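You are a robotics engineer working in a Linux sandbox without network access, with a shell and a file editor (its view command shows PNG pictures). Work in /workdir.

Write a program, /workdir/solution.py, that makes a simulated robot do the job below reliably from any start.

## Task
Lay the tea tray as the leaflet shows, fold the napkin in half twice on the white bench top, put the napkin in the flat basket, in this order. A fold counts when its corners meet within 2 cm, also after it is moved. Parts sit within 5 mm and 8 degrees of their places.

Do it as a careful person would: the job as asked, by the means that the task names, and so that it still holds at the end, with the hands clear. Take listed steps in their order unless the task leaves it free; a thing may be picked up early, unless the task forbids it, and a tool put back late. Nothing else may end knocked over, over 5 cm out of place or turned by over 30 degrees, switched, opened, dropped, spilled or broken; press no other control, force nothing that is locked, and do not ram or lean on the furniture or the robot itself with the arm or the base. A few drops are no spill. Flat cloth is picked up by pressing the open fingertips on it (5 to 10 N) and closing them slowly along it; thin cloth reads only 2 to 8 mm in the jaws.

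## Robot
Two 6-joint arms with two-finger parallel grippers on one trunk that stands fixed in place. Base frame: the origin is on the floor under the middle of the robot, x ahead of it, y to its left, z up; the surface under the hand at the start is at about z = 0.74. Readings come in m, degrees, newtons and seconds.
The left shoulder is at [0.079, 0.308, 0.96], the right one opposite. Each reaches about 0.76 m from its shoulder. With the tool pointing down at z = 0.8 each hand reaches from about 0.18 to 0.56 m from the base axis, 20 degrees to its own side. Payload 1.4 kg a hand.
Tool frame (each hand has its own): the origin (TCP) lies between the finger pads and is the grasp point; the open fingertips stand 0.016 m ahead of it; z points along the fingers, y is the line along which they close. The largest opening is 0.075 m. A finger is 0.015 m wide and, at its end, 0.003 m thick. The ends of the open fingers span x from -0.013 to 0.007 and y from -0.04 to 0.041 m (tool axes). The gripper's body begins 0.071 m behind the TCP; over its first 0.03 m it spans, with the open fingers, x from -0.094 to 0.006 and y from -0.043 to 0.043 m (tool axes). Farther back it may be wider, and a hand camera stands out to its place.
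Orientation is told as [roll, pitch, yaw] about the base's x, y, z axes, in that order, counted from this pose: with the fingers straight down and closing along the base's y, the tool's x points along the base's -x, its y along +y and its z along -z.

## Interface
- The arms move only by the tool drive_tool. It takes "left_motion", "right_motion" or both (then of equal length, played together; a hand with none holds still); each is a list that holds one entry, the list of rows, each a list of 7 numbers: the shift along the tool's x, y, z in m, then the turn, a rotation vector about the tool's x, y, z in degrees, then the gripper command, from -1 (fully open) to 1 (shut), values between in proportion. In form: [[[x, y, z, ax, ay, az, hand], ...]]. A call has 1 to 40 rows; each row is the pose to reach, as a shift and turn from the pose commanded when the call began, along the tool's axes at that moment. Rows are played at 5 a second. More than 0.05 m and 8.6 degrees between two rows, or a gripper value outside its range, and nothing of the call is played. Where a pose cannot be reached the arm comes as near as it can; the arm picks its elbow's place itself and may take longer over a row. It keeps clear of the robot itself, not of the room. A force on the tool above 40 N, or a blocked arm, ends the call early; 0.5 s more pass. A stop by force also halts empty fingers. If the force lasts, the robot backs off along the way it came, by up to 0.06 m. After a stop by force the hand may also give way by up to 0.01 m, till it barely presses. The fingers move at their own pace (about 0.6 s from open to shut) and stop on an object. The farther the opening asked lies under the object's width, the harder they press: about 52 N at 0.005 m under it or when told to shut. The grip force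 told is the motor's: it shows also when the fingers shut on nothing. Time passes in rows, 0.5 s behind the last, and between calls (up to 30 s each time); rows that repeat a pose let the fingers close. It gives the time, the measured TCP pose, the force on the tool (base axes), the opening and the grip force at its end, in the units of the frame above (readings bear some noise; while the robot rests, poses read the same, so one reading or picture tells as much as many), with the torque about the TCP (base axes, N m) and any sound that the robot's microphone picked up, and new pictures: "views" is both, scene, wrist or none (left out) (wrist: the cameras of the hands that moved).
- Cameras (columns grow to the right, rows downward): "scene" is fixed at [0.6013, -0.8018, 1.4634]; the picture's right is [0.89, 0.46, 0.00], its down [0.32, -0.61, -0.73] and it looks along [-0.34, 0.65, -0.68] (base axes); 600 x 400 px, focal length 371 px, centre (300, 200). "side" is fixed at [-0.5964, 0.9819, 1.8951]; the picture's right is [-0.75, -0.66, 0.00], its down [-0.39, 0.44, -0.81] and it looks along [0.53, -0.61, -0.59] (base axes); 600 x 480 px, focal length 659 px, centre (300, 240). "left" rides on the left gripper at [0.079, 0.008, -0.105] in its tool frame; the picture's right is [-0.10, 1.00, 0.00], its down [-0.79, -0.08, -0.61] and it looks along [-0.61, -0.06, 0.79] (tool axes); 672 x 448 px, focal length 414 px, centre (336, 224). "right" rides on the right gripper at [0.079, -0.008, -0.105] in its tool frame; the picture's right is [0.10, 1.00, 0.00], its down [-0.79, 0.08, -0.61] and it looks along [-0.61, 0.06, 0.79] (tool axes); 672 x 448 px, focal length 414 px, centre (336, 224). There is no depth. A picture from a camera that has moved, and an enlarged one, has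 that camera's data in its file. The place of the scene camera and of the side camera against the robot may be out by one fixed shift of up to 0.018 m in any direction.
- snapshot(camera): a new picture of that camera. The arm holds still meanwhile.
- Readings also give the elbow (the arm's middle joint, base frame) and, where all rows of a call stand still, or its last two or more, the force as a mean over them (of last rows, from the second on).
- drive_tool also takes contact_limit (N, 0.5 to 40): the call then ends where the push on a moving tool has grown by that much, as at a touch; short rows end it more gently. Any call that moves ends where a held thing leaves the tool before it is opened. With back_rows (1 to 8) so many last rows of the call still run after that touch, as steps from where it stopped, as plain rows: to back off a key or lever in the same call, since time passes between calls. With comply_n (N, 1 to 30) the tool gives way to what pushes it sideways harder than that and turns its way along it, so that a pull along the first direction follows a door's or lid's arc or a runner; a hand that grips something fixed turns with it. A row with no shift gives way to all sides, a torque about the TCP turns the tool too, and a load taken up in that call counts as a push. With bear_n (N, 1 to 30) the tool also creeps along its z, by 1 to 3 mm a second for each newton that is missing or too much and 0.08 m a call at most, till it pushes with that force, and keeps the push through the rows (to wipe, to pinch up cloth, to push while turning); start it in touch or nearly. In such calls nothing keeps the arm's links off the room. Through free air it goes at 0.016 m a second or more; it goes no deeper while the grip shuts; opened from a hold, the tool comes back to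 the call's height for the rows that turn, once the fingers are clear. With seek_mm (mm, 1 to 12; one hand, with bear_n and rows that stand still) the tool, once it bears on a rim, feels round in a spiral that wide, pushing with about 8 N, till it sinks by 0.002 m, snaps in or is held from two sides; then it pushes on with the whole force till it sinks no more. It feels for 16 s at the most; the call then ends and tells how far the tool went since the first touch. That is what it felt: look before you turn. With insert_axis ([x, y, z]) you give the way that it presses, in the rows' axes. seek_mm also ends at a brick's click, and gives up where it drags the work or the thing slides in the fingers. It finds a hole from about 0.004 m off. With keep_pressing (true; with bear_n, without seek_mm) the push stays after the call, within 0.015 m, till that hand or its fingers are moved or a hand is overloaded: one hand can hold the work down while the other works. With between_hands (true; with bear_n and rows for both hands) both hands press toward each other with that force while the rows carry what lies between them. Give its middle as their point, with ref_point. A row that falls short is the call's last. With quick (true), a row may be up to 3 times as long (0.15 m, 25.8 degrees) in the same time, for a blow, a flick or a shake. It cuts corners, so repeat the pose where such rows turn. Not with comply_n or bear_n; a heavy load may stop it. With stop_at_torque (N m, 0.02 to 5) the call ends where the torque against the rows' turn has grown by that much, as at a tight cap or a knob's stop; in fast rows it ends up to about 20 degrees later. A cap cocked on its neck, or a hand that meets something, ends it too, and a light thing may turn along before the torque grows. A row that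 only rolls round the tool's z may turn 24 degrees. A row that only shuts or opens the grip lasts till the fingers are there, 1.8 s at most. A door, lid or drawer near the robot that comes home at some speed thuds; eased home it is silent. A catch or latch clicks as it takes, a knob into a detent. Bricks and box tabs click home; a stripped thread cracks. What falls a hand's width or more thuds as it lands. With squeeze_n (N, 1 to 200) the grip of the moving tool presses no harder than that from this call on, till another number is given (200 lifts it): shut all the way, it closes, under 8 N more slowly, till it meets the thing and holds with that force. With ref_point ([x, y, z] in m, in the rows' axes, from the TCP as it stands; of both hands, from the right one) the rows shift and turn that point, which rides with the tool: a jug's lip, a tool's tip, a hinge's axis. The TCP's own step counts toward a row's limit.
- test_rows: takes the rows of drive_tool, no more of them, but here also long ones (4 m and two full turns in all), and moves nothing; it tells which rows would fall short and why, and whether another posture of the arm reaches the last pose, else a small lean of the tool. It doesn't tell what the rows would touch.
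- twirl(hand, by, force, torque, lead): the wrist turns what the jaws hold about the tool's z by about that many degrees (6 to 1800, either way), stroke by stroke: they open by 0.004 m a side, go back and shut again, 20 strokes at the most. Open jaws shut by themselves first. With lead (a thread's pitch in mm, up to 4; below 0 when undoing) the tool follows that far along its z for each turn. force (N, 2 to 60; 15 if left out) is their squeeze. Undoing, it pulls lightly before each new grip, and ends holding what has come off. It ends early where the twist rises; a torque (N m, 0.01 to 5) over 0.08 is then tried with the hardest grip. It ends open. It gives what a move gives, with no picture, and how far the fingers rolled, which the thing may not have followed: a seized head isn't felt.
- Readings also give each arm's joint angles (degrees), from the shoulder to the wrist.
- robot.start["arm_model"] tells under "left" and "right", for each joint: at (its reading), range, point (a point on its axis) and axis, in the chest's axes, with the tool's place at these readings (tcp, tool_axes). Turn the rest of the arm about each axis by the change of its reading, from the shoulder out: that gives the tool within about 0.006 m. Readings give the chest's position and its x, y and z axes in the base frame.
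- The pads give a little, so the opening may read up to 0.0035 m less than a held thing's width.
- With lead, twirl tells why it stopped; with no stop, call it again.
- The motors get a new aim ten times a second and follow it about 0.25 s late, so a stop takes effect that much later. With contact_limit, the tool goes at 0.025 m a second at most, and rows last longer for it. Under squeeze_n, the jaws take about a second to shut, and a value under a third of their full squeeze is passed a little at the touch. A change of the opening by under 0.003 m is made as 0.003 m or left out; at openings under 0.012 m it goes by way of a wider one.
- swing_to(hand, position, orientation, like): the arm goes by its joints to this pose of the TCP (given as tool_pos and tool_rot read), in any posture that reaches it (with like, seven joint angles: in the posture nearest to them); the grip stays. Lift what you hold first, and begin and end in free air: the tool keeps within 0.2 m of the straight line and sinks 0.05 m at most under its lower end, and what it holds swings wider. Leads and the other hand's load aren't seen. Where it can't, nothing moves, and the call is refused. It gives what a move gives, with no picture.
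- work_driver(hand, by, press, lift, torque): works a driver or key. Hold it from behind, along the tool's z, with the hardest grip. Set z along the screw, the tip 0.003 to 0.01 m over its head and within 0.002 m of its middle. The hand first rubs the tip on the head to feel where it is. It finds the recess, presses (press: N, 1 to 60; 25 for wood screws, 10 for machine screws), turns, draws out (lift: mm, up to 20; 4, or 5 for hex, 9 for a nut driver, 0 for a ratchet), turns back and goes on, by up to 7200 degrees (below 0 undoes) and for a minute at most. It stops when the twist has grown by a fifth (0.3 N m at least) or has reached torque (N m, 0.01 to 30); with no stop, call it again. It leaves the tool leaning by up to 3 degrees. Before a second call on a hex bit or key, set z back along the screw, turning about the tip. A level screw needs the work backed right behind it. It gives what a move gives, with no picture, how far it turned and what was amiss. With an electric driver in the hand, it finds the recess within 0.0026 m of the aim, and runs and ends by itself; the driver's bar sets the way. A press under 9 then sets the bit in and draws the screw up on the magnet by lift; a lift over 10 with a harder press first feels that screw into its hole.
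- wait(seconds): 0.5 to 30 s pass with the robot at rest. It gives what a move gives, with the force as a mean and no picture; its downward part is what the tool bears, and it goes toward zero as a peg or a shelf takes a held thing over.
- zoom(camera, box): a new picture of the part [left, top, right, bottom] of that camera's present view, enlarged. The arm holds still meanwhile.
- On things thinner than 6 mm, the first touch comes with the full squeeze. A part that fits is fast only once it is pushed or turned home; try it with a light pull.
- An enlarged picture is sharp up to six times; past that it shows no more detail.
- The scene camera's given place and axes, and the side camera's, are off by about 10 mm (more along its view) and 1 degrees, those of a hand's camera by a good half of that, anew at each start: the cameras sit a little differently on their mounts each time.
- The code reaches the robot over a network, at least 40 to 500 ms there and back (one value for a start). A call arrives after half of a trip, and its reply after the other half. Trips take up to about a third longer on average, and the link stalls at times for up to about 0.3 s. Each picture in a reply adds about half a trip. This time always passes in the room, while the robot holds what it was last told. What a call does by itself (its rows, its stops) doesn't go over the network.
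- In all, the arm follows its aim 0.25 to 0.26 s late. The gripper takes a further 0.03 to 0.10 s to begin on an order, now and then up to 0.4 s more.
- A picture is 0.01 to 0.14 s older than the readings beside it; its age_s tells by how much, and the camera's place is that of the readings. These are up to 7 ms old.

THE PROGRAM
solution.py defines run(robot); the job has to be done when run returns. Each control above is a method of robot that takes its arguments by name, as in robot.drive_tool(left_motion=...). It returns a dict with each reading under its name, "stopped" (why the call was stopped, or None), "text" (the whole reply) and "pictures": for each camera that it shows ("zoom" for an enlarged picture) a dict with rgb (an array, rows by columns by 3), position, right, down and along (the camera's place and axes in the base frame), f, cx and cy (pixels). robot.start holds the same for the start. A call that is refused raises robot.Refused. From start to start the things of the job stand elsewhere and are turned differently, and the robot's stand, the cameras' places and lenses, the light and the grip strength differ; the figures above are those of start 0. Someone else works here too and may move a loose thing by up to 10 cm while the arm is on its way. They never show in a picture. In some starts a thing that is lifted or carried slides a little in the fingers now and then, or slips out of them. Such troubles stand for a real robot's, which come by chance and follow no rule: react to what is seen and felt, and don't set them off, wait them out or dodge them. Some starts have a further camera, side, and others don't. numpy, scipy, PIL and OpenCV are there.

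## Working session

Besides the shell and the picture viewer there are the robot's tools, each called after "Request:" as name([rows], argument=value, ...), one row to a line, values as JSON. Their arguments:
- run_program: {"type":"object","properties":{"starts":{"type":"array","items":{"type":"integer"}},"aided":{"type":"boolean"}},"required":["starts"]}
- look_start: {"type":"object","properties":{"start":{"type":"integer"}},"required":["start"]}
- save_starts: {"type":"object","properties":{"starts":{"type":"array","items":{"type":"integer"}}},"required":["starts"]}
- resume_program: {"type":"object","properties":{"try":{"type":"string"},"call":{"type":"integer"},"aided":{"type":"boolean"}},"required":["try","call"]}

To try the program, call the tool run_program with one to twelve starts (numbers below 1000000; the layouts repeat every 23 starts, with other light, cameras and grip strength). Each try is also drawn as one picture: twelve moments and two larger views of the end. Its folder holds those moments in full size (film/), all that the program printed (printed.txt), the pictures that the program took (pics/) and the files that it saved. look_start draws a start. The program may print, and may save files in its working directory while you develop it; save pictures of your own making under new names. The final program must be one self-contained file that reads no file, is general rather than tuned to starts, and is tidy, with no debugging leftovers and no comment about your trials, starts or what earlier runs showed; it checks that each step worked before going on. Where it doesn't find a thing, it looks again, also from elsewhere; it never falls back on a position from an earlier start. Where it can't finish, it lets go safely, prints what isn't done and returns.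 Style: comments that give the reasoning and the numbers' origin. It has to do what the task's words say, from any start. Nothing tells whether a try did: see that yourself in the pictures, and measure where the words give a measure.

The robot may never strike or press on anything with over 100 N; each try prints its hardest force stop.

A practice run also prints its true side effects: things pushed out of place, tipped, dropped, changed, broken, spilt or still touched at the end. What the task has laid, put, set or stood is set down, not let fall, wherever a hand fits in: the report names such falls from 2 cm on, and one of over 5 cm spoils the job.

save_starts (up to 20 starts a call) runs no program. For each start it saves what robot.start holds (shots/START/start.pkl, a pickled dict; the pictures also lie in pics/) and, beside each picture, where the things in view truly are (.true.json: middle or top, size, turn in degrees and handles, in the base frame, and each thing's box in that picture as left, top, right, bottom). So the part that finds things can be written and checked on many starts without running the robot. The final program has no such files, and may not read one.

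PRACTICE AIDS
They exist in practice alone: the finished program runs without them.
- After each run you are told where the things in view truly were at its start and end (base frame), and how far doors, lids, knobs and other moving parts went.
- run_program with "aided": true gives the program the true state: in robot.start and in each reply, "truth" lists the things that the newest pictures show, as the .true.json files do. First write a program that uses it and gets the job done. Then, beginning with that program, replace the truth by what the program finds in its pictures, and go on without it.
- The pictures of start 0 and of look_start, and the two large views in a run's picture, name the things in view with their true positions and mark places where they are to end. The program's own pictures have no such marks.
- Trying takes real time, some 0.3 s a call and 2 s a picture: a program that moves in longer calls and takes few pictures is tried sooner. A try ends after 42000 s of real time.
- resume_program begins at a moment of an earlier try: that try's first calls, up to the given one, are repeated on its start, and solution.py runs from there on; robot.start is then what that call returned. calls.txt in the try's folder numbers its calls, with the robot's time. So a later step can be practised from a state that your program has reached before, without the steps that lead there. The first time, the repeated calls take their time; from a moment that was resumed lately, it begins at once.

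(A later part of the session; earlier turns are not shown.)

```bash
cd /workdir; sed -n 8,243p src/35_calibrate.py; cat exp/g.py; grep -h " ring " runs/014_start*/trace.txt | awk '{$1="";print}' | grep -v "\[" | sort | uniq -c; grep -c " ring " runs/014_start*/trace.txt | tr '\n' ' '
```

```text
FINGER_SHADOW = np.vstack([FINGER_EDGE, [[0.009, 0.026, -0.066], [-0.02, 0.026, -0.075], [-0.06, 0.002, -0.06]]])

# The tray's rings in its own frame (x, y, radius of the 6 mm wide band's middle), from the
# leaflet's view from above: teapot, tin, three cups.
RINGS = np.array([[-0.045, 0.035, 0.0376], [0.075, 0.050, 0.0271],
                  [-0.075, -0.058, 0.0246], [0.0, -0.058, 0.0246], [0.075, -0.058, 0.0246]])
RING_LEVEL = BENCH + 0.012
TRAY_FLOOR, TRAY_RIM = BENCH + 0.008, BENCH + 0.016
TRAY_HALF = np.array([0.12, 0.10])
BASKET_HALF, BASKET_FLOOR, BASKET_RIM = 0.0955, BENCH + 0.004, BENCH + 0.028
SEARCH_STEP = 0.004

Sighting = namedtuple('Sighting', 'view landmark seen weights')


def finger_pixels(view, mount, mount_axes, shape=FINGER_EDGE):
    both = np.array([shape * [1, side, 1] + [0, side * view.gap / 2, 0] for side in (1, -1)])
    local = (both - mount) @ mount_axes
    return view.centre + view.f * local[..., :2] / local[..., 2:]


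def find_mount(arm, views):
    """Set the camera's true place on the gripper from the dark fingers' outline in its pictures.

    The views must have the same opening. Each pixel's brightest value among them is used,
    so that the fingers stand out wherever some picture has a light ground behind them.
    """
    bright = np.max([view.rgb.astype(np.float32).mean(axis=2) for view in views], axis=0)
    counts = [8, 4, 3, 2, 6, 12]
    piece = np.repeat(np.arange(6), counts)
    share = np.concatenate([0.05 + 0.9 * (np.arange(n) + 0.5) / n for n in counts])[:, None]
    mount, mount_axes = np.array(MOUNTS[arm.side][0]), turn(MOUNTS[arm.side][1])

    def outline(change):
        corners = finger_pixels(views[0], mount + change[:3], turn(change[3:]) @ mount_axes)
        way = corners[:, piece + 1] - corners[:, piece]
        normals = unit(way)[..., ::-1] * [[[1, -1]], [[-1, 1]]]
        return (corners[:, piece] + way * share).reshape(-1, 2), normals.reshape(-1, 2)

    def contrast(change):
        pixels, normals = outline(change)
        outer, inner = sample(bright, np.array([pixels + 6 * normals, pixels - 6 * normals])) + 8
        return np.clip(np.log(outer / inner), -0.3, 0.7).mean()

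    sideways = np.arange(-0.016, 0.017, 0.002)
    change = max((np.r_[mount_axes @ [x, y, z], 0, 0, 0] for x in sideways for y in sideways
                  for z in np.arange(-0.016, 0.017, 0.004)), key=contrast)
    for reach in (9, 6, 4, 3):
        pixels, normals = outline(change)
        steps, places = across(pixels, normals, reach)
        values = sample(bright, places)
        at, rise = peak_of((values[:, 3:] - values[:, :-3]) / values.max(axis=1, keepdims=True))
        edges = pixels + normals * (steps[0] + 0.5 * at + 0.75)[:, None]
        good = (rise > 0.12) & (values[:, :3].mean(axis=1) < 0.7 * values[:, -3:].mean(axis=1)) & (pixels[:, 1] < 360)

        def misfit(x):
            p, n = outline(x)
            return np.r_[((edges - p) * n).sum(axis=1)[good] / 0.4, x[:3] / 0.005, x[3:] / 0.007]
        fit = least_squares(misfit, change, loss='soft_l1', x_scale=0.001)
        change = fit.x
    if (abs(fit.fun[:-6]) < 2).sum() < 40:
        raise Trouble(f'the {arm.side} fingers are not clear in their camera')
    arm.mount, arm.mount_axes = mount + change[:3], turn(change[3:]) @ mount_axes


class Landmark:
    """A rigid thing lying on the bench, by which a camera can tell where it is."""
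    level = BENCH

    def __init__(self, x, y, yaw):
        self.place, self.yaw = np.array([x, y, self.level]), yaw
        self.axes = about_z(yaw)

    def local(self, points):
        return (points - self.place) @ self.axes

    def sight(self, view, leeway=np.repeat([0.03, 0.08], 3)):
        """The camera's pose in this thing's frame, and the weights of its six errors."""
        seen = view.moved(self.local(view.place), self.axes.T @ view.axes)
        change = self.rough_change(seen, leeway)
        for reach in self.reaches:
            seen = seen.changed(change)
            misses = self.measure(seen, reach)
            fit = least_squares(lambda x: np.r_[misses(seen.changed(x)), x / leeway], np.zeros(6),
                                loss='soft_l1', x_scale=0.01)
            change = fit.x
        if np.median(abs(fit.fun[:-6])) > 0.8:
            raise Trouble('the landmark does not fit')
        # The joints' play (0.6 mm, 0.15 degrees) comes on top of what the picture leaves open.
        spread = np.linalg.inv(fit.jac.T @ fit.jac) + np.diag(np.repeat([0.0006, 0.0026], 3) ** 2)
        return Sighting(view, self, seen.changed(change), np.linalg.inv(np.linalg.cholesky(spread)))

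    @classmethod
    def best_match(cls, grid, yaws, scales, score_for):
        """The highest of score_for(places of a kernel in the thing's frame) over the grid, and the thing there."""
        around = grid_over([-0.16, -0.16], [0.161, 0.161], SEARCH_STEP)
        best = (-1.0, None)
        for yaw in rad(yaws):
            for scale in scales:
                score = sum(cv2.filter2D(image, -1, (part / part.sum()).astype(np.float32), borderType=0)
                            for image, part in score_for(around @ about_z(yaw)[:2, :2] / scale))
                at = np.unravel_index(score.argmax(), score.shape)
                if score[at] > best[0]:
                    best = (float(score[at]), cls(*grid[at], yaw))
        return best


def goldness(view):
    red, green, blue = np.moveaxis(view.colour, -1, 0)
    return np.maximum(0, np.minimum(green - blue, 2.2 * (green - 0.55 * red)))


def off_rings(points):
    """Signed distance of tray-frame points from the nearest ring's middle line."""
    misses = np.linalg.norm(points[..., None, :2] - RINGS[:, :2], axis=-1) - RINGS[:, 2]
    return np.take_along_axis(misses, abs(misses).argmin(axis=-1)[..., None], -1)[..., 0]


class Tray(Landmark):
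    level, reaches = RING_LEVEL, (0.009, 0.007, 0.007)

    def ring(self, index):
        """The spot on the tray's floor in the middle of a ring."""
        return at_height(self.place + self.axes @ [*RINGS[index, :2], 0], TRAY_FLOOR)

    @classmethod
    def search(cls, view, yaws=range(0, 360, 5)):
        """Best match of gold rings on a dark ground in this view: (score up to 1, tray)."""
        grid = grid_over([0.0, -0.4], [0.8, 0.9], SEARCH_STEP)
        gold = ramp(goldness(view), 0.08, 0.2)
        dark = ramp(view.colour.max(axis=2), 0.75, 0.5) * (1 - gold)
        gold, dark = (view.from_above(image, grid, RING_LEVEL) for image in (gold, dark))
        gold_nearby = cv2.GaussianBlur(cv2.dilate(gold, np.ones((2, 2))), (0, 0), 0.8)

        def score_for(local):
            miss = abs(off_rings(local))
            return ((0.65 * gold_nearby, miss < 0.003),
                    (0.35 * dark - 0.8 * gold, (miss > 0.010) & (abs(local) < TRAY_HALF - 0.006).all(axis=-1)))
        return cls.best_match(grid, yaws, (0.93, 1.0, 1.07), score_for)

    @staticmethod
    def rough_change(seen, leeway):
        gold = np.argwhere((goldness(seen) > 0.14) & (seen.clear > 0))[:, ::-1] + 0.5
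        gold = gold[abs(off_rings(seen.on_level(gold, 0))) < 0.016]
        if len(gold) < 150:
            raise Trouble('no rings in view')
        gold = gold[::len(gold) // 600 + 1]
        return least_squares(lambda x: np.r_[off_rings(seen.changed(x).on_level(gold, 0)) / 0.003, x / leeway],
                             np.zeros(6), loss='cauchy', x_scale=0.01).x

    @staticmethod
    def measure(seen, reach):
        """Find the rings' middle lines; gives the function that tells a camera pose's misfit to them."""
        angles = np.arange(48) * np.pi / 24
        rings = np.repeat(RINGS, 48, axis=0)
        outward = np.tile(np.c_[np.cos(angles), np.sin(angles), 0 * angles], (5, 1))
        middles = rings * [1, 1, 0] + outward * rings[:, 2:]
        steps = np.arange(-reach, reach + 1e-6, 0.0003)
        pixels = seen.pixels(middles[:, None] + outward[:, None] * steps[:, None])
        gold = sample(goldness(seen), pixels)
        top = gold.max(axis=1, keepdims=True) + 1e-6
        band = ramp(gold / top, 0.35, 0.65)
        width, middle = band.sum(axis=1) * 0.0003, (band * steps).sum(axis=1) / (band.sum(axis=1) + 1e-6)
        ends = sample(seen.colour.max(axis=2), pixels[:, [0, -1]]).max(axis=1)
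        good = (seen.shows(pixels).all(axis=1) & (top[:, 0] > 0.1) & (band[:, [0, -1]].max(axis=1) == 0)
                & (width > 0.004) & (width < 0.009) & (ends < 0.8))
        if good.sum() < 12:
            raise Trouble('too little of the rings in view')
        found, rings = seen.pixels(middles + outward * middle[:, None])[good], rings[good]
        return lambda view: (np.linalg.norm((view.on_level(found, 0) - rings)[:, :2], axis=1) - rings[:, 2]) / 0.0005


class Basket(Landmark):
    reaches = (22, 10, 5, 3)

    @classmethod
    def search(cls, view, yaws=range(-45, 45, 5)):
        """Best match of a tan square in this view: (score up to 1, basket)."""
        grid = grid_over([0.0, -0.9], [0.8, 0.5], SEARCH_STEP)
        tan = view.from_above(ramp(goldness(view) / view.colour.max(axis=2), 0.12, 0.22), grid, BENCH + 0.016)

        def score_for(local):
            out = abs(local).max(axis=-1) - BASKET_HALF
            return (tan, out < 0), (-0.7 * tan, (out > 0.008) & (out < 0.024))
        return cls.best_match(grid, yaws, (1.05,), score_for)

    @staticmethod
    def rough_change(seen, leeway):
        return np.zeros(6)

    @staticmethod
    def measure(seen, reach):
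        """Find the outline of the overhanging rim; seen from outside, that is its lower edge, 4 mm down."""
        outward = np.repeat([flat(angle) for angle in np.arange(4) * np.pi / 2], 30, axis=0)
        way = cross(UP, outward)
        points = outward * BASKET_HALF + way * np.tile(np.linspace(-0.08, 0.08, 30), 4)[:, None]
        points[:, 2] = BASKET_RIM - BENCH - 0.004 * (outward @ seen.place > BASKET_HALF)
        pixels, normals = seen.edge(points, way, outward)
        steps, places = across(pixels, normals, reach + 2)
        tan = sample(goldness(seen), places)
        beyond = np.maximum.accumulate(tan[:, ::-1], axis=1)[:, ::-1]
        at, drop = peak_of(np.where(beyond[:, 4:] < 0.6 * tan[:, :-4].max(axis=1, keepdims=True),
                                    tan[:, :-4] - tan[:, 4:], 0))
        good = (drop > 0.05) & seen.shows(places).all(axis=1)
        if (good.reshape(4, -1).sum(axis=1) >= 8).sum() < 3:
            raise Trouble('too little of the basket in view')
        found = pixels + normals * (steps[0] + 0.5 * at + 1)[:, None]
        return lambda view: ((view.pixels(points) - found) * normals).sum(axis=1)[good] / 0.7


def fit_arm(arm, sightings, loose):
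    """Set an arm's offsets, and the places of the `loose` landmarks, from sightings; gives each one's misfit.

    Only the wrist may be far off. The first arm also fixes the common frame, by leaving
    its hand, in the middle of its workspace, where the readings put it.
    """
    usual = np.array([0.0, 0.3, 1.6, 1.2, np.pi / 2, 0.0])
    usual_place = arm.chain(usual)[0]
    before = [np.r_[thing.place[:2], thing.yaw] for thing in loose]

    def misfit(x):
        arm.offset, arm.shift = x[:6], x[6:9]
        for thing, was, change in zip(loose, before, x[9:].reshape(-1, 3)):
            thing.__init__(*(was + change))
        errors = []
        for view, thing, seen, weights in sightings:
            view.recalibrate()
            errors.append(weights @ np.r_[thing.local(view.place) - seen.place,
                                          turn_of(thing.axes.T @ view.axes @ seen.axes.T)])
        return np.r_[np.concatenate(errors), x[:6] / rad([0.3, 0.3, 0.3, 6, 6, 6]),
                     (arm.pose(usual)[0] - usual_place) / 0.01, x[9:] / 0.3]
    fit = least_squares(misfit, np.r_[arm.offset, arm.shift, np.zeros(3 * len(loose))],
                        x_scale=0.01, loss='soft_l1', f_scale=2)
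    return np.sqrt((misfit(fit.x)[:6 * len(sightings)].reshape(-1, 6) ** 2).mean(axis=1))


def run(robot):
    robot=LOG[0]=Logged(robot); B=Body(robot); room=Room(B)
    try:
        for a in B.arms: B.renew_aim(a)
        robot.tag='survey'; survey(room)
        lay_tray(room)
        for a in B.arms: room.park(a)
    except Trouble as e: print('GAVE UP',e)
    except Exception:
        import traceback; trace(traceback.format_exc()); print('CRASH')
    finally: save_room(robot,room)
runs/014_start100/trace.txt:21 runs/014_start101/trace.txt:3 runs/014_start102/trace.txt:15 runs/014_start103/trace.txt:6 runs/014_start104/trace.txt:31 runs/014_start105/trace.txt:0 runs/014_start106/trace.txt:6 runs/014_start107/trace.txt:3 runs/014_start108/trace.txt:16 runs/014_start109/trace.txt:17 runs/014_start111/trace.txt:12 runs/014_start112/trace.txt:21 
```

```bash
cd /workdir; cat src/10_geometry.py; cat src/40_shapes.py | sed -n 1,98p; cat src/47_leaflet.py; cat t17.py | head -40; cat t71.py
```

```text
import re
from collections import namedtuple
from contextlib import suppress
from copy import copy
from functools import cache, cached_property, partial
from itertools import accumulate, chain, islice, product

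import cv2
import numpy as np
from scipy.optimize import least_squares
from scipy.spatial import cKDTree
from scipy.spatial.distance import cdist
from scipy.spatial.transform import Rotation

BENCH = 0.74
UP = np.array([0.0, 0.0, 1.0])
FINGERS_DOWN = np.diag([-1.0, 1.0, -1.0])
rad = np.radians


class Trouble(Exception):
    """A step did not work; the caller may look again and retry."""


def turn(vector):
    """Rotation matrix of a rotation vector."""
    return cv2.Rodrigues(np.asarray(vector, float))[0]


def turn_of(matrix):
    """Rotation vector of a rotation matrix."""
    return cv2.Rodrigues(np.asarray(matrix, float))[0].ravel()


def cross(a, b):
    """The cross product; numpy's own is slow on short vectors."""
    return a[..., [1, 2, 0]] * b[..., [2, 0, 1]] - a[..., [2, 0, 1]] * b[..., [1, 2, 0]]


def about_z(angle):
    return turn([0.0, 0.0, angle])


def hand_axes(yaw, tilt):
    """Tool axes with level jaws, the fingers leaning by tilt toward the compass direction yaw."""
    return about_z(yaw) @ turn([0.0, -tilt, 0.0]) @ FINGERS_DOWN


def wrapped(angle):
    return (angle + np.pi) % (2 * np.pi) - np.pi


def heading(vector):
    return np.arctan2(vector[1], vector[0])


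def flat(angle):
    return np.array([np.cos(angle), np.sin(angle), 0.0])


def unit(vector):
    return vector / np.linalg.norm(vector, axis=-1, keepdims=True)


def at_height(point, z):
    return np.array([point[0], point[1], z])


def apart(a, b):
    """Distance of two points as seen from above."""
    return float(np.hypot(a[0] - b[0], a[1] - b[1]))


def squared_up(matrix):
    u, _, v = np.linalg.svd(matrix)
    return u @ v


# ---------------------------------------------------------------- the parts' shapes

class Lathe:
    """A solid of revolution: (radius, height) corners from the bottom up, about an axis in the part's frame."""

    def __init__(self, corners, origin=(0, 0, 0), axis=UP):
        corners = np.array(corners, float)
        self.corners = np.vstack([[0, corners[0, 1]], corners, [0, corners[-1, 1]]])
        self.normals = unit(np.diff(self.corners, axis=0))[:, ::-1] * [1, -1]
        self.origin, axis = np.array(origin, float), unit(np.array(axis, float))
        sideways = unit(cross(np.array([0.6, 0.8, 0.0]), axis))
        self.axes = np.array([sideways, cross(axis, sideways), axis]).T

    def at(self, radius, height, angles):
        ring = np.stack(np.broadcast_arrays(radius * np.cos(angles), radius * np.sin(angles), height), axis=-1)
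        return ring @ self.axes.T

    def contour(self, eye, spacing):
        """Points where the surface turns away from the eye, with the edge's direction and the outward normal."""
        eye = self.axes.T @ (eye - self.origin)
        distance, toward = np.hypot(eye[0], eye[1]) + 1e-9, heading(eye)
        found = []
        for i, (out, up) in enumerate(self.normals):
            (r0, z0), (r1, z1) = self.corners[i:i + 2]
            cosine = (out * r0 - up * (eye[2] - z0)) / (out * distance + 1e-12)
            if abs(cosine) < 1:
                count = max(1, int(round(np.hypot(r1 - r0, z1 - z0) / spacing)))
                t = np.tile((np.arange(count) + 0.5) / count, 2)
                angles = toward + np.repeat([1, -1], count) * np.arccos(cosine)
                found.append((self.at(r0 + t * (r1 - r0), z0 + t * (z1 - z0), angles),
                              self.at(r1 - r0, z1 - z0, angles), self.at(out, up, angles)))
            if i:
                angles = np.linspace(0, 2 * np.pi, max(8, int(2 * np.pi * r0 / spacing)), endpoint=False)
                pair = self.normals[i - 1:i + 1]
                facing = pair[:, :1] * (distance * np.cos(angles - toward) - r0) + pair[:, 1:] * (eye[2] - z0)
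                angles = angles[facing[0] * facing[1] < 0]
                found.append((self.at(r0, z0, angles), self.at(1, 0, angles + np.pi / 2),
                              self.at(*pair.sum(axis=0), angles)))
        points, ways, normals = map(np.vstack, zip(*found))
        return points + self.origin, unit(ways), normals

    def skin(self, spacing=0.005):
        """Points spread evenly over the surface."""
        along = np.r_[0, np.cumsum(np.linalg.norm(np.diff(self.corners, axis=0), axis=1))]
        marks = np.union1d(np.arange(0, along[-1], spacing), along)
        return self.origin + np.vstack([
            self.at(radius, height, np.linspace(0, 2 * np.pi, int(2 * np.pi * radius / spacing) + 1, endpoint=False))
            for radius, height in zip(*(np.interp(marks, along, column) for column in self.corners.T))])

    def hoops(self, count=40):
        angles = np.linspace(0, 2 * np.pi, count, endpoint=False)
        return self.origin + self.at(self.corners[1:-1, :1], self.corners[1:-1, 1:], angles)


class Shape:
    """A part: its solids, and circles that show as edges inside its outline (radius, height, near half only)."""

    def __init__(self, solids, circles=()):
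        self.solids, self.circles = solids, circles
        self.radius, self.height = solids[0].corners.max(axis=0)
        self.skin = np.vstack([solid.skin() for solid in solids])

    def paint(self, mask, pixels_of, value=1):
        for solid in self.solids:
            hoops = np.round(16 * (pixels_of(solid.hoops()) - 0.5)).clip(-1e6, 1e6).astype(np.int32)
            for lower, upper in zip(hoops, hoops[1:]):
                cv2.fillConvexPoly(mask, cv2.convexHull(np.vstack([lower, upper])), value, shift=4)

    def edges(self, view, place, axes, spacing=0.003):
        """Visible edge points in the part's frame, their pixels, outward picture normals, and which are outline."""
        def pixels_of(points):
            return view.pixels(place + points @ axes.T)
        eye = axes.T @ (view.place - place)
        found = [solid.contour(eye, spacing) for solid in self.solids]
        outer = sum(len(points) for points, _, _ in found)
        for radius, height, near_half in self.circles:
            angles = np.linspace(-1, 1, int(2 * np.pi * radius / spacing), endpoint=False) * np.pi
            angles = heading(eye) + (angles[abs(angles) < 1.15] if near_half else angles)
            out = np.c_[np.cos(angles), np.sin(angles), 0 * angles]
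            found.append((out * radius + height * UP, cross(UP, out), out))
        points, ways, outward = map(np.vstack, zip(*found))
        pixels, normals = view.edge(place + points @ axes.T, ways @ axes.T, outward @ axes.T)
        # An outline point counts only where no other bit of the part covers it.
        low = pixels.min(axis=0) - 4
        zoom = 300 / (pixels.max(axis=0) + 4 - low).max()
        mask = np.zeros((300, 300), np.uint8)
        self.paint(mask, lambda p: (pixels_of(p) - low) * zoom)
        beyond = ((pixels - low) * zoom + 2.5 * normals).astype(int).clip(0, 299)
        outline = np.arange(len(points)) < outer
        keep = ~outline | (mask[beyond[:, 1], beyond[:, 0]] == 0)
        return points[keep], pixels[keep], normals[keep], outline[keep]


def rod(start, end, start_radius, end_radius):
    way = np.subtract(end, start)
    return Lathe([(start_radius, 0), (end_radius, np.linalg.norm(way))], start, way)


class Leaflet:
    """The leaflet's board, known by the middle of its foot; it leans away from the robot by 36 degrees."""
    HALF, HEIGHT = 0.21, 0.265
    SLOPE, FACE = np.array([0.583, 0.0, 0.812]), np.array([-0.812, 0.0, 0.583])
    # The dark pictures of its lower row: middle (up the board, to the left) and half size.
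    PICTURES = [(0.057, 0.147, 0.018, 0.032), (0.057, 0.05, 0.018, 0.035), (0.069, -0.054, 0.02, 0.035),
                (0.062, -0.155, 0.037, 0.045)]

    def __init__(self, place, yaw, half=HALF):
        self.place, self.axes, self.half = np.array(place), about_z(yaw), half

    @classmethod
    def search(cls, views):
        """The board on which the views together show those pictures best; failing that, a wall where it may stand."""
        board, strip = (grid_over([0.01, -half], [0.115, half], 0.005) for half in (cls.HALF, 0.6))
        pattern = np.any([(abs(board - box[:2]) < box[2:]).all(axis=-1) for box in cls.PICTURES], axis=0)
        pattern = (pattern / pattern.sum() - ~pattern / (~pattern).sum()).astype(np.float32)
        darks = [np.dstack([ramp(view.colour.min(axis=2), 0.8, 0.4) - 0.4, view.clear]) for view in views]
        best = (0.3, cls([0.63, 0.0, BENCH], 0.0, 1.0))
        for x, yaw in product(np.arange(0.6, 0.76, 0.008), rad(np.arange(-9, 10, 3))):
            points = [x, 0, BENCH] + strip @ np.array([cls.SLOPE, [0, 1, 0]]) @ about_z(yaw).T
            total, count = 0, 0.2
            for view, dark in zip(views, darks):
                pixels = view.pixels(points)
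                value, seen = np.moveaxis(sample(dark, pixels) * view.inside(pixels)[..., None], -1, 0)
                total, count = total + value * seen, count + seen
            scores = cv2.matchTemplate(total / count, pattern, cv2.TM_CCORR)[0]
            if scores.max() > best[0]:
                left = strip[0, scores.argmax(), 1] + cls.HALF
                best = (scores.max(), cls([x, 0, BENCH] + left * about_z(yaw)[:, 1], yaw))
        trace('leaflet', best[0], best[1].place)
        return best[1]

    def distance(self, points):
        """Roughly how far points are from the board and the space behind it, less 5 mm for doubt."""
        local = (points - self.place) @ self.axes
        beyond = np.c_[local @ self.FACE, abs(local[:, 1]) - self.half, local[:, 2] - self.HEIGHT]
        return np.linalg.norm(np.maximum(beyond, 0), axis=1) + np.minimum(beyond.max(axis=1), 0) - 0.005


from fake import *
from sv import trueparts
import lib,sys
lib.trace=lambda *a: None
def show(h): return '%s%s %.1f'%(h.arm.side[0].upper(),[(int(wrapped(heading(a[:,1])-np.pi/2)*57.3),int(np.degrees(np.arccos(-a[2,2]))+.5)) for a in (h.pick_axes,h.put_axes)],h.cost)
LEAF=pickle.load(open('leaf.pkl','rb'))
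def hi(arm,tr):
    P=np.array([carried(arm,q).place for q in tr]); d=np.linalg.norm(np.diff(P[:,:2],axis=0),axis=1)
    return '^%d'%((P[:,2].max()-BENCH)*1e3)+('/%d'%(d[P[1:,2]>BENCH+.052].sum()*100) if P[:,2].max()>BENCH+.052 else '')
def one(n):
    B=FakeBody(load(n)); room=Room(B); TT=truth(n); T={t['name']:t for t in TT}; t0=time.time(); out=[]
    room.tray=Tray(*T['tea tray']['centre'][:2],rad(T['tea tray']['yaw'])); room.basket=Basket(*T['flat basket']['centre'][:2],rad(T['flat basket']['yaw']))
    room.parts=sorted(trueparts(TT),key=lambda p:[TEAPOT,TIN,CUP,LID,STRAINER].index(p.kind)); room.unknown=0
    room.leaflet=Leaflet(*LEAF[n]) if n in LEAF else Leaflet([.69,0,BENCH],0.,.001)
    def bring(room,part,seat):
        o=part.kind.name[:3]
        for _ in range(4):
            try: hop,final=plan_hop(room,part,seat)
            except Trouble as e: o+=' !!'+str(e); part.become(seat_pose(room,part,seat)); break
            arm=hop.arm; o+=' '+(show(hop).replace(' ','') if V else arm.side[0].upper()+'%.1f'%hop.cost); room.park(B.other(arm)); axes=hop.pick_axes
            if not room.go(arm,arm.solve(grip_place(part,axes)+-HOVER*axes[:,2],axes),open_for(part),[part]): o+='!!go'
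            place=grip_place(part,axes); arm.load,arm.held=part,((part.place-place)@axes,axes.T@part.axes); arm.jaws=arm.gap=part.kind.grip.width
            arm.goal=lifted(arm,arm.solve(place,axes),place[2]+.028)[-1]
            hover = seat.hover if final else 0.028
            goal=arm.solve(*hand_for(arm,hop.spot.place+hover*UP,hop.put_axes)); skin=arm.held[0]+part.kind.shape.skin[::3]@arm.held[1].T
            t1=time.time(); tr=room.route(arm,goal,arm.gap); t1=time.time()-t1
            o+='!!route' if not tr else hi(arm,tr)+('(%ds)'%t1 if t1>2.5 else '')
            p,a=hand_for(arm,hop.spot.place,hop.put_axes); arm.goal=arm.solve(p,a); part.become(carried(arm,arm.goal)); arm.load=None; arm.goal=arm.solve(p+-HOVER*a[:,2],a)
            if final: break
        else: o+='!!loop'
        out.append(o)
    lib.bring=bring; lay_tray(room)
    return f'{n} '+' | '.join(out)+' %ds'%(time.time()-t0)
V=len(sys.argv)>1
from multiprocessing import Pool
for o in Pool(2).imap(one,list(map(int,sys.argv[1:])) or range(23)): print(o)
# planner over laid rooms
import sys,time; from fake import *
exec(open('exp/cals.py').read())
def trace(*a): print(*[np.round(x,2) if isinstance(x,np.ndarray) else x for x in a[1:]],end=' | ')
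import lib; lib.trace=trace; lib.probe=lambda *a:None
src=open('t45.py').read(); exec(src[src.index('def laid_room'):src.index('if __name__')])
BY={int(k)%23:k for k in CALS}
def devs(plan,idx): return [[np.degrees(p[2:]).round().astype(int).tolist() for p in plan.stages[i]] for i in idx]
for n in map(int,sys.argv[1].split(',')):
    room,C=laid_room(n,BY.get(n,'100')); t0=time.time(); print(n,end=' '); planner=Planner(room)
    left,right=(C[0]+C[3])/2,(C[1]+C[2])/2; line,half=Sheet((left+right)/2,heading(right-left)+np.pi/2),122
    try:
        strip=strip_spot(planner,line,half); print('pick %.1f f1 %.1f'%(plan_pick(planner,strip).cost,plan_first_fold(planner,line,half,strip).cost),'%ds'%(time.time()-t0),end=' ')
    except Trouble as e: print('NO STRIP',end=' ')
    t0=time.time()
    try:
        spot=lay_spot(room); print('lay %.1f stow %.1f detour %.1f'%(plan_lay(planner,spot).cost,plan_stow(planner,spot).cost,detour(room,spot)),lane(room).local(spot.at(152,74))[:2].round(),'%ds'%(time.time()-t0),end='')
    except Trouble as e: print('NO SPOT',end='')
    print(flush=True)
```

```bash
cd /workdir && ls && wc -l src/*.py exp/*.py && cat build.sh mk.sh dr.sh
```

```text
build.sh
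cal1.py
cal2.py
cal3.py
cal4.py
caldata.pkl
caldata2.pkl
crop.py
dev_util.py
dr.sh
dry.py
exp
fake.py
fing.pkl
fing.py
fr.py
lay.py
leaf.pkl
lib.py
mk.sh
old
pics
runs
seq.py
sh.py
shapes.pkl
shots
show.py
shp.py
shpfit.py
shut.py
solution.py
src
start0
stops.py
sv.py
t1.py
t10.py
t11.py
t12.py
t13.py
t14.py
t15.py
t16.py
t17.py
t18.py
t19.py
t2.py
t20.py
t21.py
t22.py
t23.py
t24.py
t25.py
t26.py
t27.py
t28.py
t29.py
t3.py
t30.py
t31.py
t32.py
t33.py
t34.py
t35.py
t36.py
t4.py
t40.py
t41.py
t42.py
t43.py
t44.py
t45.py
t46.py
t47.py
t48.py
t49.py
t5.py
t50.py
t51.py
t52.py
t53.py
t54.py
t55.py
t56.py
t57.py
t58.py
t59.py
t6.py
t60.py
t61.py
t62.py
t63.py
t64.py
t65.py
t66.py
t67.py
t68.py
t69.py
t7.py
t70.py
t71.py
t72.py
t73.py
t74.py
t75.py
t76.py
t77.py
t8.py
t80.py
t81.py
t9.py
tr.sh
v
    78 src/10_geometry.py
   148 src/20_arm.py
   103 src/25_body.py
   120 src/30_view.py
   243 src/35_calibrate.py
    98 src/40_shapes.py
   225 src/45_parts.py
    40 src/47_leaflet.py
   211 src/50_room.py
   113 src/60_survey.py
   385 src/70_tray.py
   130 src/80_napkin.py
   225 src/82_pinch.py
   298 src/85_folds.py
    24 exp/a.py
    24 exp/b.py
    55 exp/base.py
    47 exp/c.py
     1 exp/cals.py
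    16 exp/carry.py
    40 exp/common.py
    19 exp/d.py
    26 exp/devlog.py
    30 exp/e.py
    22 exp/f.py
   115 exp/fold.py
    11 exp/g.py
   111 exp/grip.py
    87 exp/h.py
   106 exp/i.py
    39 exp/j.py
    87 exp/k.py
    25 exp/kin.py
    11 exp/l.py
    98 exp/m.py
    58 exp/n.py
    30 exp/nap.py
    78 exp/o.py
    25 exp/p.py
   117 exp/pinch.py
    33 exp/probe.py
    64 exp/q.py
    78 exp/r.py
    59 exp/s.py
   125 exp/t.py
    56 exp/tools.py
    84 exp/u.py
    12 exp/v.py
    45 exp/w.py
    62 exp/x.py
    98 exp/y.py
   106 exp/z.py
   111 exp/za.py
    19 exp/zb.py
    29 exp/zc.py
  4700 total
#!/bin/bash
cd /workdir
if [ -z "$1" ]; then cat src/*.py > solution.py; else cat src/*.py exp/devlog.py "$@" > solution.py; fi
cat src/*.py > lib.py
python3 -c "import ast;ast.parse(open('solution.py').read())"; date
#!/bin/sh
cd /workdir; cat src/*.py exp/devlog.py exp/cals.py exp/nap.py "$@" > solution.py
#!/bin/bash
(timeout ${T:-400} python3 dry.py $1 > /tmp/d1 2>&1 &  timeout ${T:-400} python3 dry.py $2 > /tmp/d2 2>&1; wait); cat /tmp/d1 /tmp/d2 | cut -c1-330
```

```bash
cd /workdir && cat src/10_geometry.py src/20_arm.py src/25_body.py
```

```text
import re
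from collections import namedtuple
from contextlib import suppress
from copy import copy
from functools import cache, cached_property, partial
from itertools import accumulate, chain, islice, product

import cv2
import numpy as np
from scipy.optimize import least_squares
from scipy.spatial import cKDTree
from scipy.spatial.distance import cdist
from scipy.spatial.transform import Rotation

BENCH = 0.74
UP = np.array([0.0, 0.0, 1.0])
FINGERS_DOWN = np.diag([-1.0, 1.0, -1.0])
rad = np.radians


class Trouble(Exception):
    """A step did not work; the caller may look again and retry."""


def turn(vector):
    """Rotation matrix of a rotation vector."""
    return cv2.Rodrigues(np.asarray(vector, float))[0]


def turn_of(matrix):
    """Rotation vector of a rotation matrix."""
    return cv2.Rodrigues(np.asarray(matrix, float))[0].ravel()


def cross(a, b):
    """The cross product; numpy's own is slow on short vectors."""
    return a[..., [1, 2, 0]] * b[..., [2, 0, 1]] - a[..., [2, 0, 1]] * b[..., [1, 2, 0]]


def about_z(angle):
    return turn([0.0, 0.0, angle])


def hand_axes(yaw, tilt):
    """Tool axes with level jaws, the fingers leaning by tilt toward the compass direction yaw."""
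    return about_z(yaw) @ turn([0.0, -tilt, 0.0]) @ FINGERS_DOWN


def wrapped(angle):
    return (angle + np.pi) % (2 * np.pi) - np.pi


def heading(vector):
    return np.arctan2(vector[1], vector[0])


def flat(angle):
    return np.array([np.cos(angle), np.sin(angle), 0.0])


def unit(vector):
    return vector / np.linalg.norm(vector, axis=-1, keepdims=True)


def at_height(point, z):
    return np.array([point[0], point[1], z])


def apart(a, b):
    """Distance of two points as seen from above."""
    return float(np.hypot(a[0] - b[0], a[1] - b[1]))


def squared_up(matrix):
    u, _, v = np.linalg.svd(matrix)
    return u @ v


# ---------------------------------------------------------------- the arms

JOINTS = [0, 1, 3, 4, 5, 6]  # the third of the seven readings is not a joint
FULL_GAP = 0.075
FINGERTIP = 0.016  # ahead of the TCP
# Nominal place and rotation vector of each hand camera in its tool frame.
MOUNTS = {'left': ([0.0792, 0.0079, -0.1054], [-0.4969, -0.5473, 1.6017]),
          'right': ([0.0794, -0.0078, -0.1045], [-0.5336, -0.4839, 1.4153])}
# How far each joint trails its command when it slides (friction over stiffness).
FRICTION = rad([0.24, 0.65, 0.55, 0.42, 0.40, 0.40])
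# The joints' stiffness in N m per radian, from how far the arm gives under a known push.
STIFFNESS = np.array([80.0, 80.0, 80.0, 10.0, 10.0, 10.0])
# How far each joint gives beyond its reading, per metre of lever to the hand's weight.
GIVE = np.array([0.0, 0.02, 0.0, 0.18, 0.2, 0.0])
# The elbow is straight at 14 degrees. Near that the arm can no longer correct its reach, and
# the joints' friction reads as a force large enough to stop it; so it stays well bent if it can.
LEAST_ELBOW, EASY_ELBOW = rad(22), rad(44)


class Arm:
    """Kinematics, calibration and state of one arm.

    Joint angles are always the motors' readings. Poses are true ones: the
    wrist sits some degrees off its readings and the whole arm a few
    centimetres off its place, which `offset` and `shift` make good.
    """

    def __init__(self, start, side):
        model, chest = start['arm_model'][side], np.array(start['chest position'])
        self.side, self.sign = side, 1 if side == 'left' else -1
        self.model_at = rad(model['at'])[JOINTS]
        self.low, self.high = rad(model['range'])[JOINTS].T + rad([[2.5], [-2.5]])
        self.low[2] = LEAST_ELBOW
        self.points = np.array(model['point'])[JOINTS] + chest
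        self.axes = unit(np.array(model['axis'])[JOINTS])
        self.twists = np.zeros((6, 4, 4))
        self.twists[:, :3] = np.dstack([cross(np.eye(3), self.axes[:, None]), cross(self.points, self.axes)])
        self.tcp = np.array(model['tcp']) + chest
        self.tool_axes = squared_up(np.array(model['tool_axes']).T)
        self.offset, self.shift = np.zeros(6), np.zeros(3)
        self.mount, self.mount_axes = np.array(MOUNTS[side][0]), turn(MOUNTS[side][1])
        self.q = self.model_at.copy()
        self.read(start)
        self.jaws = self.gap            # the opening last asked for
        self.goal = self.q.copy()       # where the joints were last meant to go
        self.drag = np.zeros(6)         # the command's lead over that, against friction
        self.sag = np.zeros(6)          # and against load, learnt from the readings
        self.aim = self.chain(self.q)[:2]
        self.load = self.held = None    # the part in the fingers, and its pose in the tool frame
        self.way_back = None          # the move that would return it
        self.pinch = None               # where it was last sent while at the napkin
        self.white = np.full(3, 150, np.float32)  # the bench as this hand's camera last saw it

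    def chain(self, q):
        """Tool place and axes, and each joint's point and axis, of the ideal arm."""
        angles = (q - self.model_at)[:, None, None]
        steps = np.eye(4) + np.sin(angles) * self.twists + (1 - np.cos(angles)) * (self.twists @ self.twists)
        frames = np.array(list(accumulate(steps, np.dot)))
        axes, places = frames[:, :3, :3], frames[:, :3, 3]
        return (axes[5] @ self.tcp + places[5], axes[5] @ self.tool_axes,
                (axes @ self.points[:, :, None])[:, :, 0] + places, (axes @ self.axes[:, :, None])[:, :, 0])

    def unchain(self, place, axes, seed, low, high):
        """Joint angles of the ideal arm for a pose, and how far they miss it."""
        q, miss = np.clip(seed, low, high), np.inf
        for _ in range(40):
            p, r, points, directions = self.chain(q)
            error = np.concatenate([place - p, 0.2 * turn_of(axes @ r.T)])
            before, miss = miss, np.linalg.norm(error)
            if miss < 3e-5 or abs(before - miss) < 2e-3 * miss:
                break
            jacobian = np.concatenate([cross(directions, p - points).T, 0.2 * directions.T])
            step = np.linalg.solve(jacobian.T @ jacobian + 1e-5 * np.eye(6), jacobian.T @ error)
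            q = np.clip(q + step * min(1.0, 0.5 / (abs(step).max() + 1e-9)), low, high)
        return q, miss

    def joints_read_at(self, place, axes):
        """Joint readings behind a pose reading, which is finer than they are."""
        return self.unchain(place, axes, self.q, self.low - 0.08, self.high + 0.08)[0]

    def read(self, reply):
        self.q = rad(reply[self.side + '_joint angles'])[JOINTS]
        axes = Rotation.from_euler('xyz', reply[self.side + '_tool_rot'], degrees=True).as_matrix()
        self.q = self.joints_read_at(np.array(reply[self.side + '_tool_pos']), axes @ FINGERS_DOWN)
        self.gap = reply[self.side + '_finger_gap']
        self.force = np.array(reply[self.side + '_force'])

    def give(self, q):
        place, axes, points, directions = self.chain(q)
        lever = place - 0.1 * axes[:, 2] - points
        return GIVE * (directions[:, 1] * lever[:, 0] - directions[:, 0] * lever[:, 1])

    def true_chain(self, q):
        place, axes, points, _ = self.chain(q + self.offset + self.give(q + self.offset))
        return place + self.shift, axes, points + self.shift

    def pose(self, q=None):
        return self.true_chain(self.q if q is None else q)[:2]

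    def bearing(self, place):
        """Compass direction and distance of a place from the shoulder's upright axis."""
        way = place - self.shift - self.points[0]
        return heading(way), np.hypot(way[0], way[1])

    def solve(self, place, axes, seed=None):
        """Joint readings that put the tool truly at this pose, or None."""
        if seed is None:
            azimuth = self.bearing(place)[0]
            twist = wrapped(heading(axes[:, 1]) - np.pi / 2 - azimuth)
            seed = np.array([-self.sign * azimuth, 0.6, 1.4, 0.9, np.pi / 2, self.sign * twist])
        q, miss = self.unchain(place - self.shift, axes, seed + self.offset,
                               self.low + self.offset, self.high + self.offset)
        return q - self.offset - self.give(q - self.give(q)) if miss < 3e-4 else None

    def tips(self):
        place, axes = self.pose()
        return place + FINGERTIP * axes[:, 2]

    def lead_per_newton(self, q):
        """The command's lead that presses the fingertips straight down.

        A command that merely lies below the bench would also tip the hand, for the joints give unequally.
        """
        place, axes, points, directions = self.chain(q + self.offset)
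        return -cross(directions, place + FINGERTIP * axes[:, 2] - points)[:, 2] / STIFFNESS

    def rows(self, track, gaps, pushes):
        """drive_tool rows for a track of joint angles, led ahead by friction, sag and the push."""
        place, axes = self.aim
        rows = []
        for q, gap, push in zip(track, gaps, pushes):
            self.drag = np.clip(self.drag + 6 * (q - self.goal), -FRICTION, FRICTION)
            self.goal = q
            lead = self.drag + self.sag + push * self.lead_per_newton(q)
            self.aim = self.chain(np.clip(q + lead, self.low - 0.035, self.high + 0.035))[:2]
            rows.append([*(axes.T @ (self.aim[0] - place)), *np.degrees(turn_of(axes.T @ self.aim[1])),
                         np.clip(1 - 2 * gap / FULL_GAP, -1, 1)])
        self.jaws = gaps[-1]
        return [[[float(value) for value in row] for row in rows]]

    def learn_miss(self):
        """Lead the next command by what the last one missed; a joint that must turn back crosses its friction."""
        miss = self.goal - self.q
        back = (miss * self.drag < 0) & (abs(miss) > rad(0.12))
        self.drag[back] = 0.5 * FRICTION[back] * np.sign(miss[back])
        self.sag = np.clip(self.sag + 0.9 * miss, -rad(4), rad(4))


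class Body:
    """Moves the arms and takes their pictures."""

    def __init__(self, robot):
        self.robot = robot
        self.left, self.right = self.arms = Arm(robot.start, 'left'), Arm(robot.start, 'right')

    def other(self, arm):
        return self.right if arm is self.left else self.left

    def take(self, reply):
        for arm in self.arms:
            arm.read(reply)
        return reply

    def play(self, tracks, gaps=None, pushes=None, cloth=False, **options):
        """Play joint tracks ({arm: rows}) of equal length; gaps and pushes give each arm's opening and downward push.

        Limp cloth can set off the robot's slip stop while it is still held, so with `cloth` the move goes on after that.
        """
        count, first = len(next(iter(tracks.values()))), 0
        plans = {arm: (track, np.broadcast_to((gaps or {}).get(arm, arm.jaws), count),
                       np.broadcast_to((pushes or {}).get(arm, 0.0), count)) for arm, track in tracks.items()}
        while first < count:
            motions = {arm.side + '_motion': arm.rows(*(column[first:first + 40] for column in plan))
                       for arm, plan in plans.items()}
            reply = self.take(self.robot.drive_tool(**motions, **options))
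            slip = cloth and re.search(r'row (\d+).*left the tool', reply['stopped'] or '')
            first += int(slip[1]) if slip else 40
            if slip:
                for arm in tracks:
                    arm.goal, arm.aim = arm.q.copy(), arm.chain(arm.q)[:2]
                first = min(first, count - 1)
            elif reply['stopped'] or 'out of reach' in reply['text']:
                for arm in tracks:
                    self.lose_aim(arm)
                return False
        return True

    @staticmethod
    def lose_aim(arm):
        """After a stop the robot's command lies about where the arm is."""
        arm.goal, arm.drag, arm.sag = arm.q.copy(), np.zeros(6), np.zeros(6)
        arm.aim = arm.chain(arm.q)[:2]

    def renew_aim(self, arm):
        """In free air, command the present pose outright, so that the command is known again."""
        place, axes = arm.chain(arm.q)[:2]
        angles = Rotation.from_matrix(axes @ FINGERS_DOWN).as_euler('xyz', degrees=True)
        self.lose_aim(arm)
        try:
            self.take(self.robot.swing_to(hand=arm.side, position=place.tolist(), orientation=angles.tolist(),
                                          like=np.insert(np.degrees(arm.q), 2, 0.0).tolist()))
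        except self.robot.Refused:
            pass

    def settle(self, arms, within=0.001, tries=4):
        """Nudge the command till the readings are at the goal."""
        for _ in range(tries):
            off = [arm for arm in arms if np.linalg.norm(arm.pose()[0] - arm.pose(arm.goal)[0]) > within]
            if not off:
                break
            for arm in off:
                arm.learn_miss()
            self.play({arm: [arm.goal] for arm in off})

    def look(self, arm):
        picture = self.robot.snapshot(camera=arm.side)['pictures'][arm.side]
        return View(picture, arm)


def filled(corners, step):
    """Joint postures with more put between them, so that no joint turns by over `step` at once."""
    return [corners[0]] + [q for a, b in zip(corners, corners[1:])
                           for q in np.linspace(a, b, 2 + int(abs(b - a).max() / step))[1:]]


def paced(arm, corners, step, sweep=rad(6.5)):
    """Rows through joint postures, at most `step` metres and `sweep` apart, easing in and out."""
    fine = np.array(filled(corners, 0.1))
    poses = [arm.pose(q) for q in fine]
    lengths = [max(np.linalg.norm(b[0] - a[0]) / step, np.linalg.norm(turn_of(b[1] @ a[1].T)) / sweep, 1e-6)
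               for a, b in zip(poses, poses[1:])]
    along = np.r_[0, np.cumsum(lengths)]
    count = int(np.ceil(along[-1] + 1))
    speeds = np.minimum(1, 0.5 * np.minimum(np.arange(1, count + 1), np.arange(count, 0, -1)))
    marks = np.cumsum(speeds) / speeds.sum() * along[-1]
    return np.array([np.interp(marks, along, column) for column in fine.T]).T


def straight(arm, start, place, axes, spacing=0.015):
    """Postures along a straight line from posture `start` to a pose, or None."""
    p, r = arm.pose(start)
    swing = turn_of(axes @ r.T)
    count = int(max(np.linalg.norm(place - p) / spacing, np.linalg.norm(swing) / 0.12)) + 1
    track = [start]
    for t in np.arange(1, count + 1) / count:
        track.append(arm.solve(p + t * (place - p), turn(t * swing) @ r, track[-1]))
        if track[-1] is None:
            return None
    return track
```

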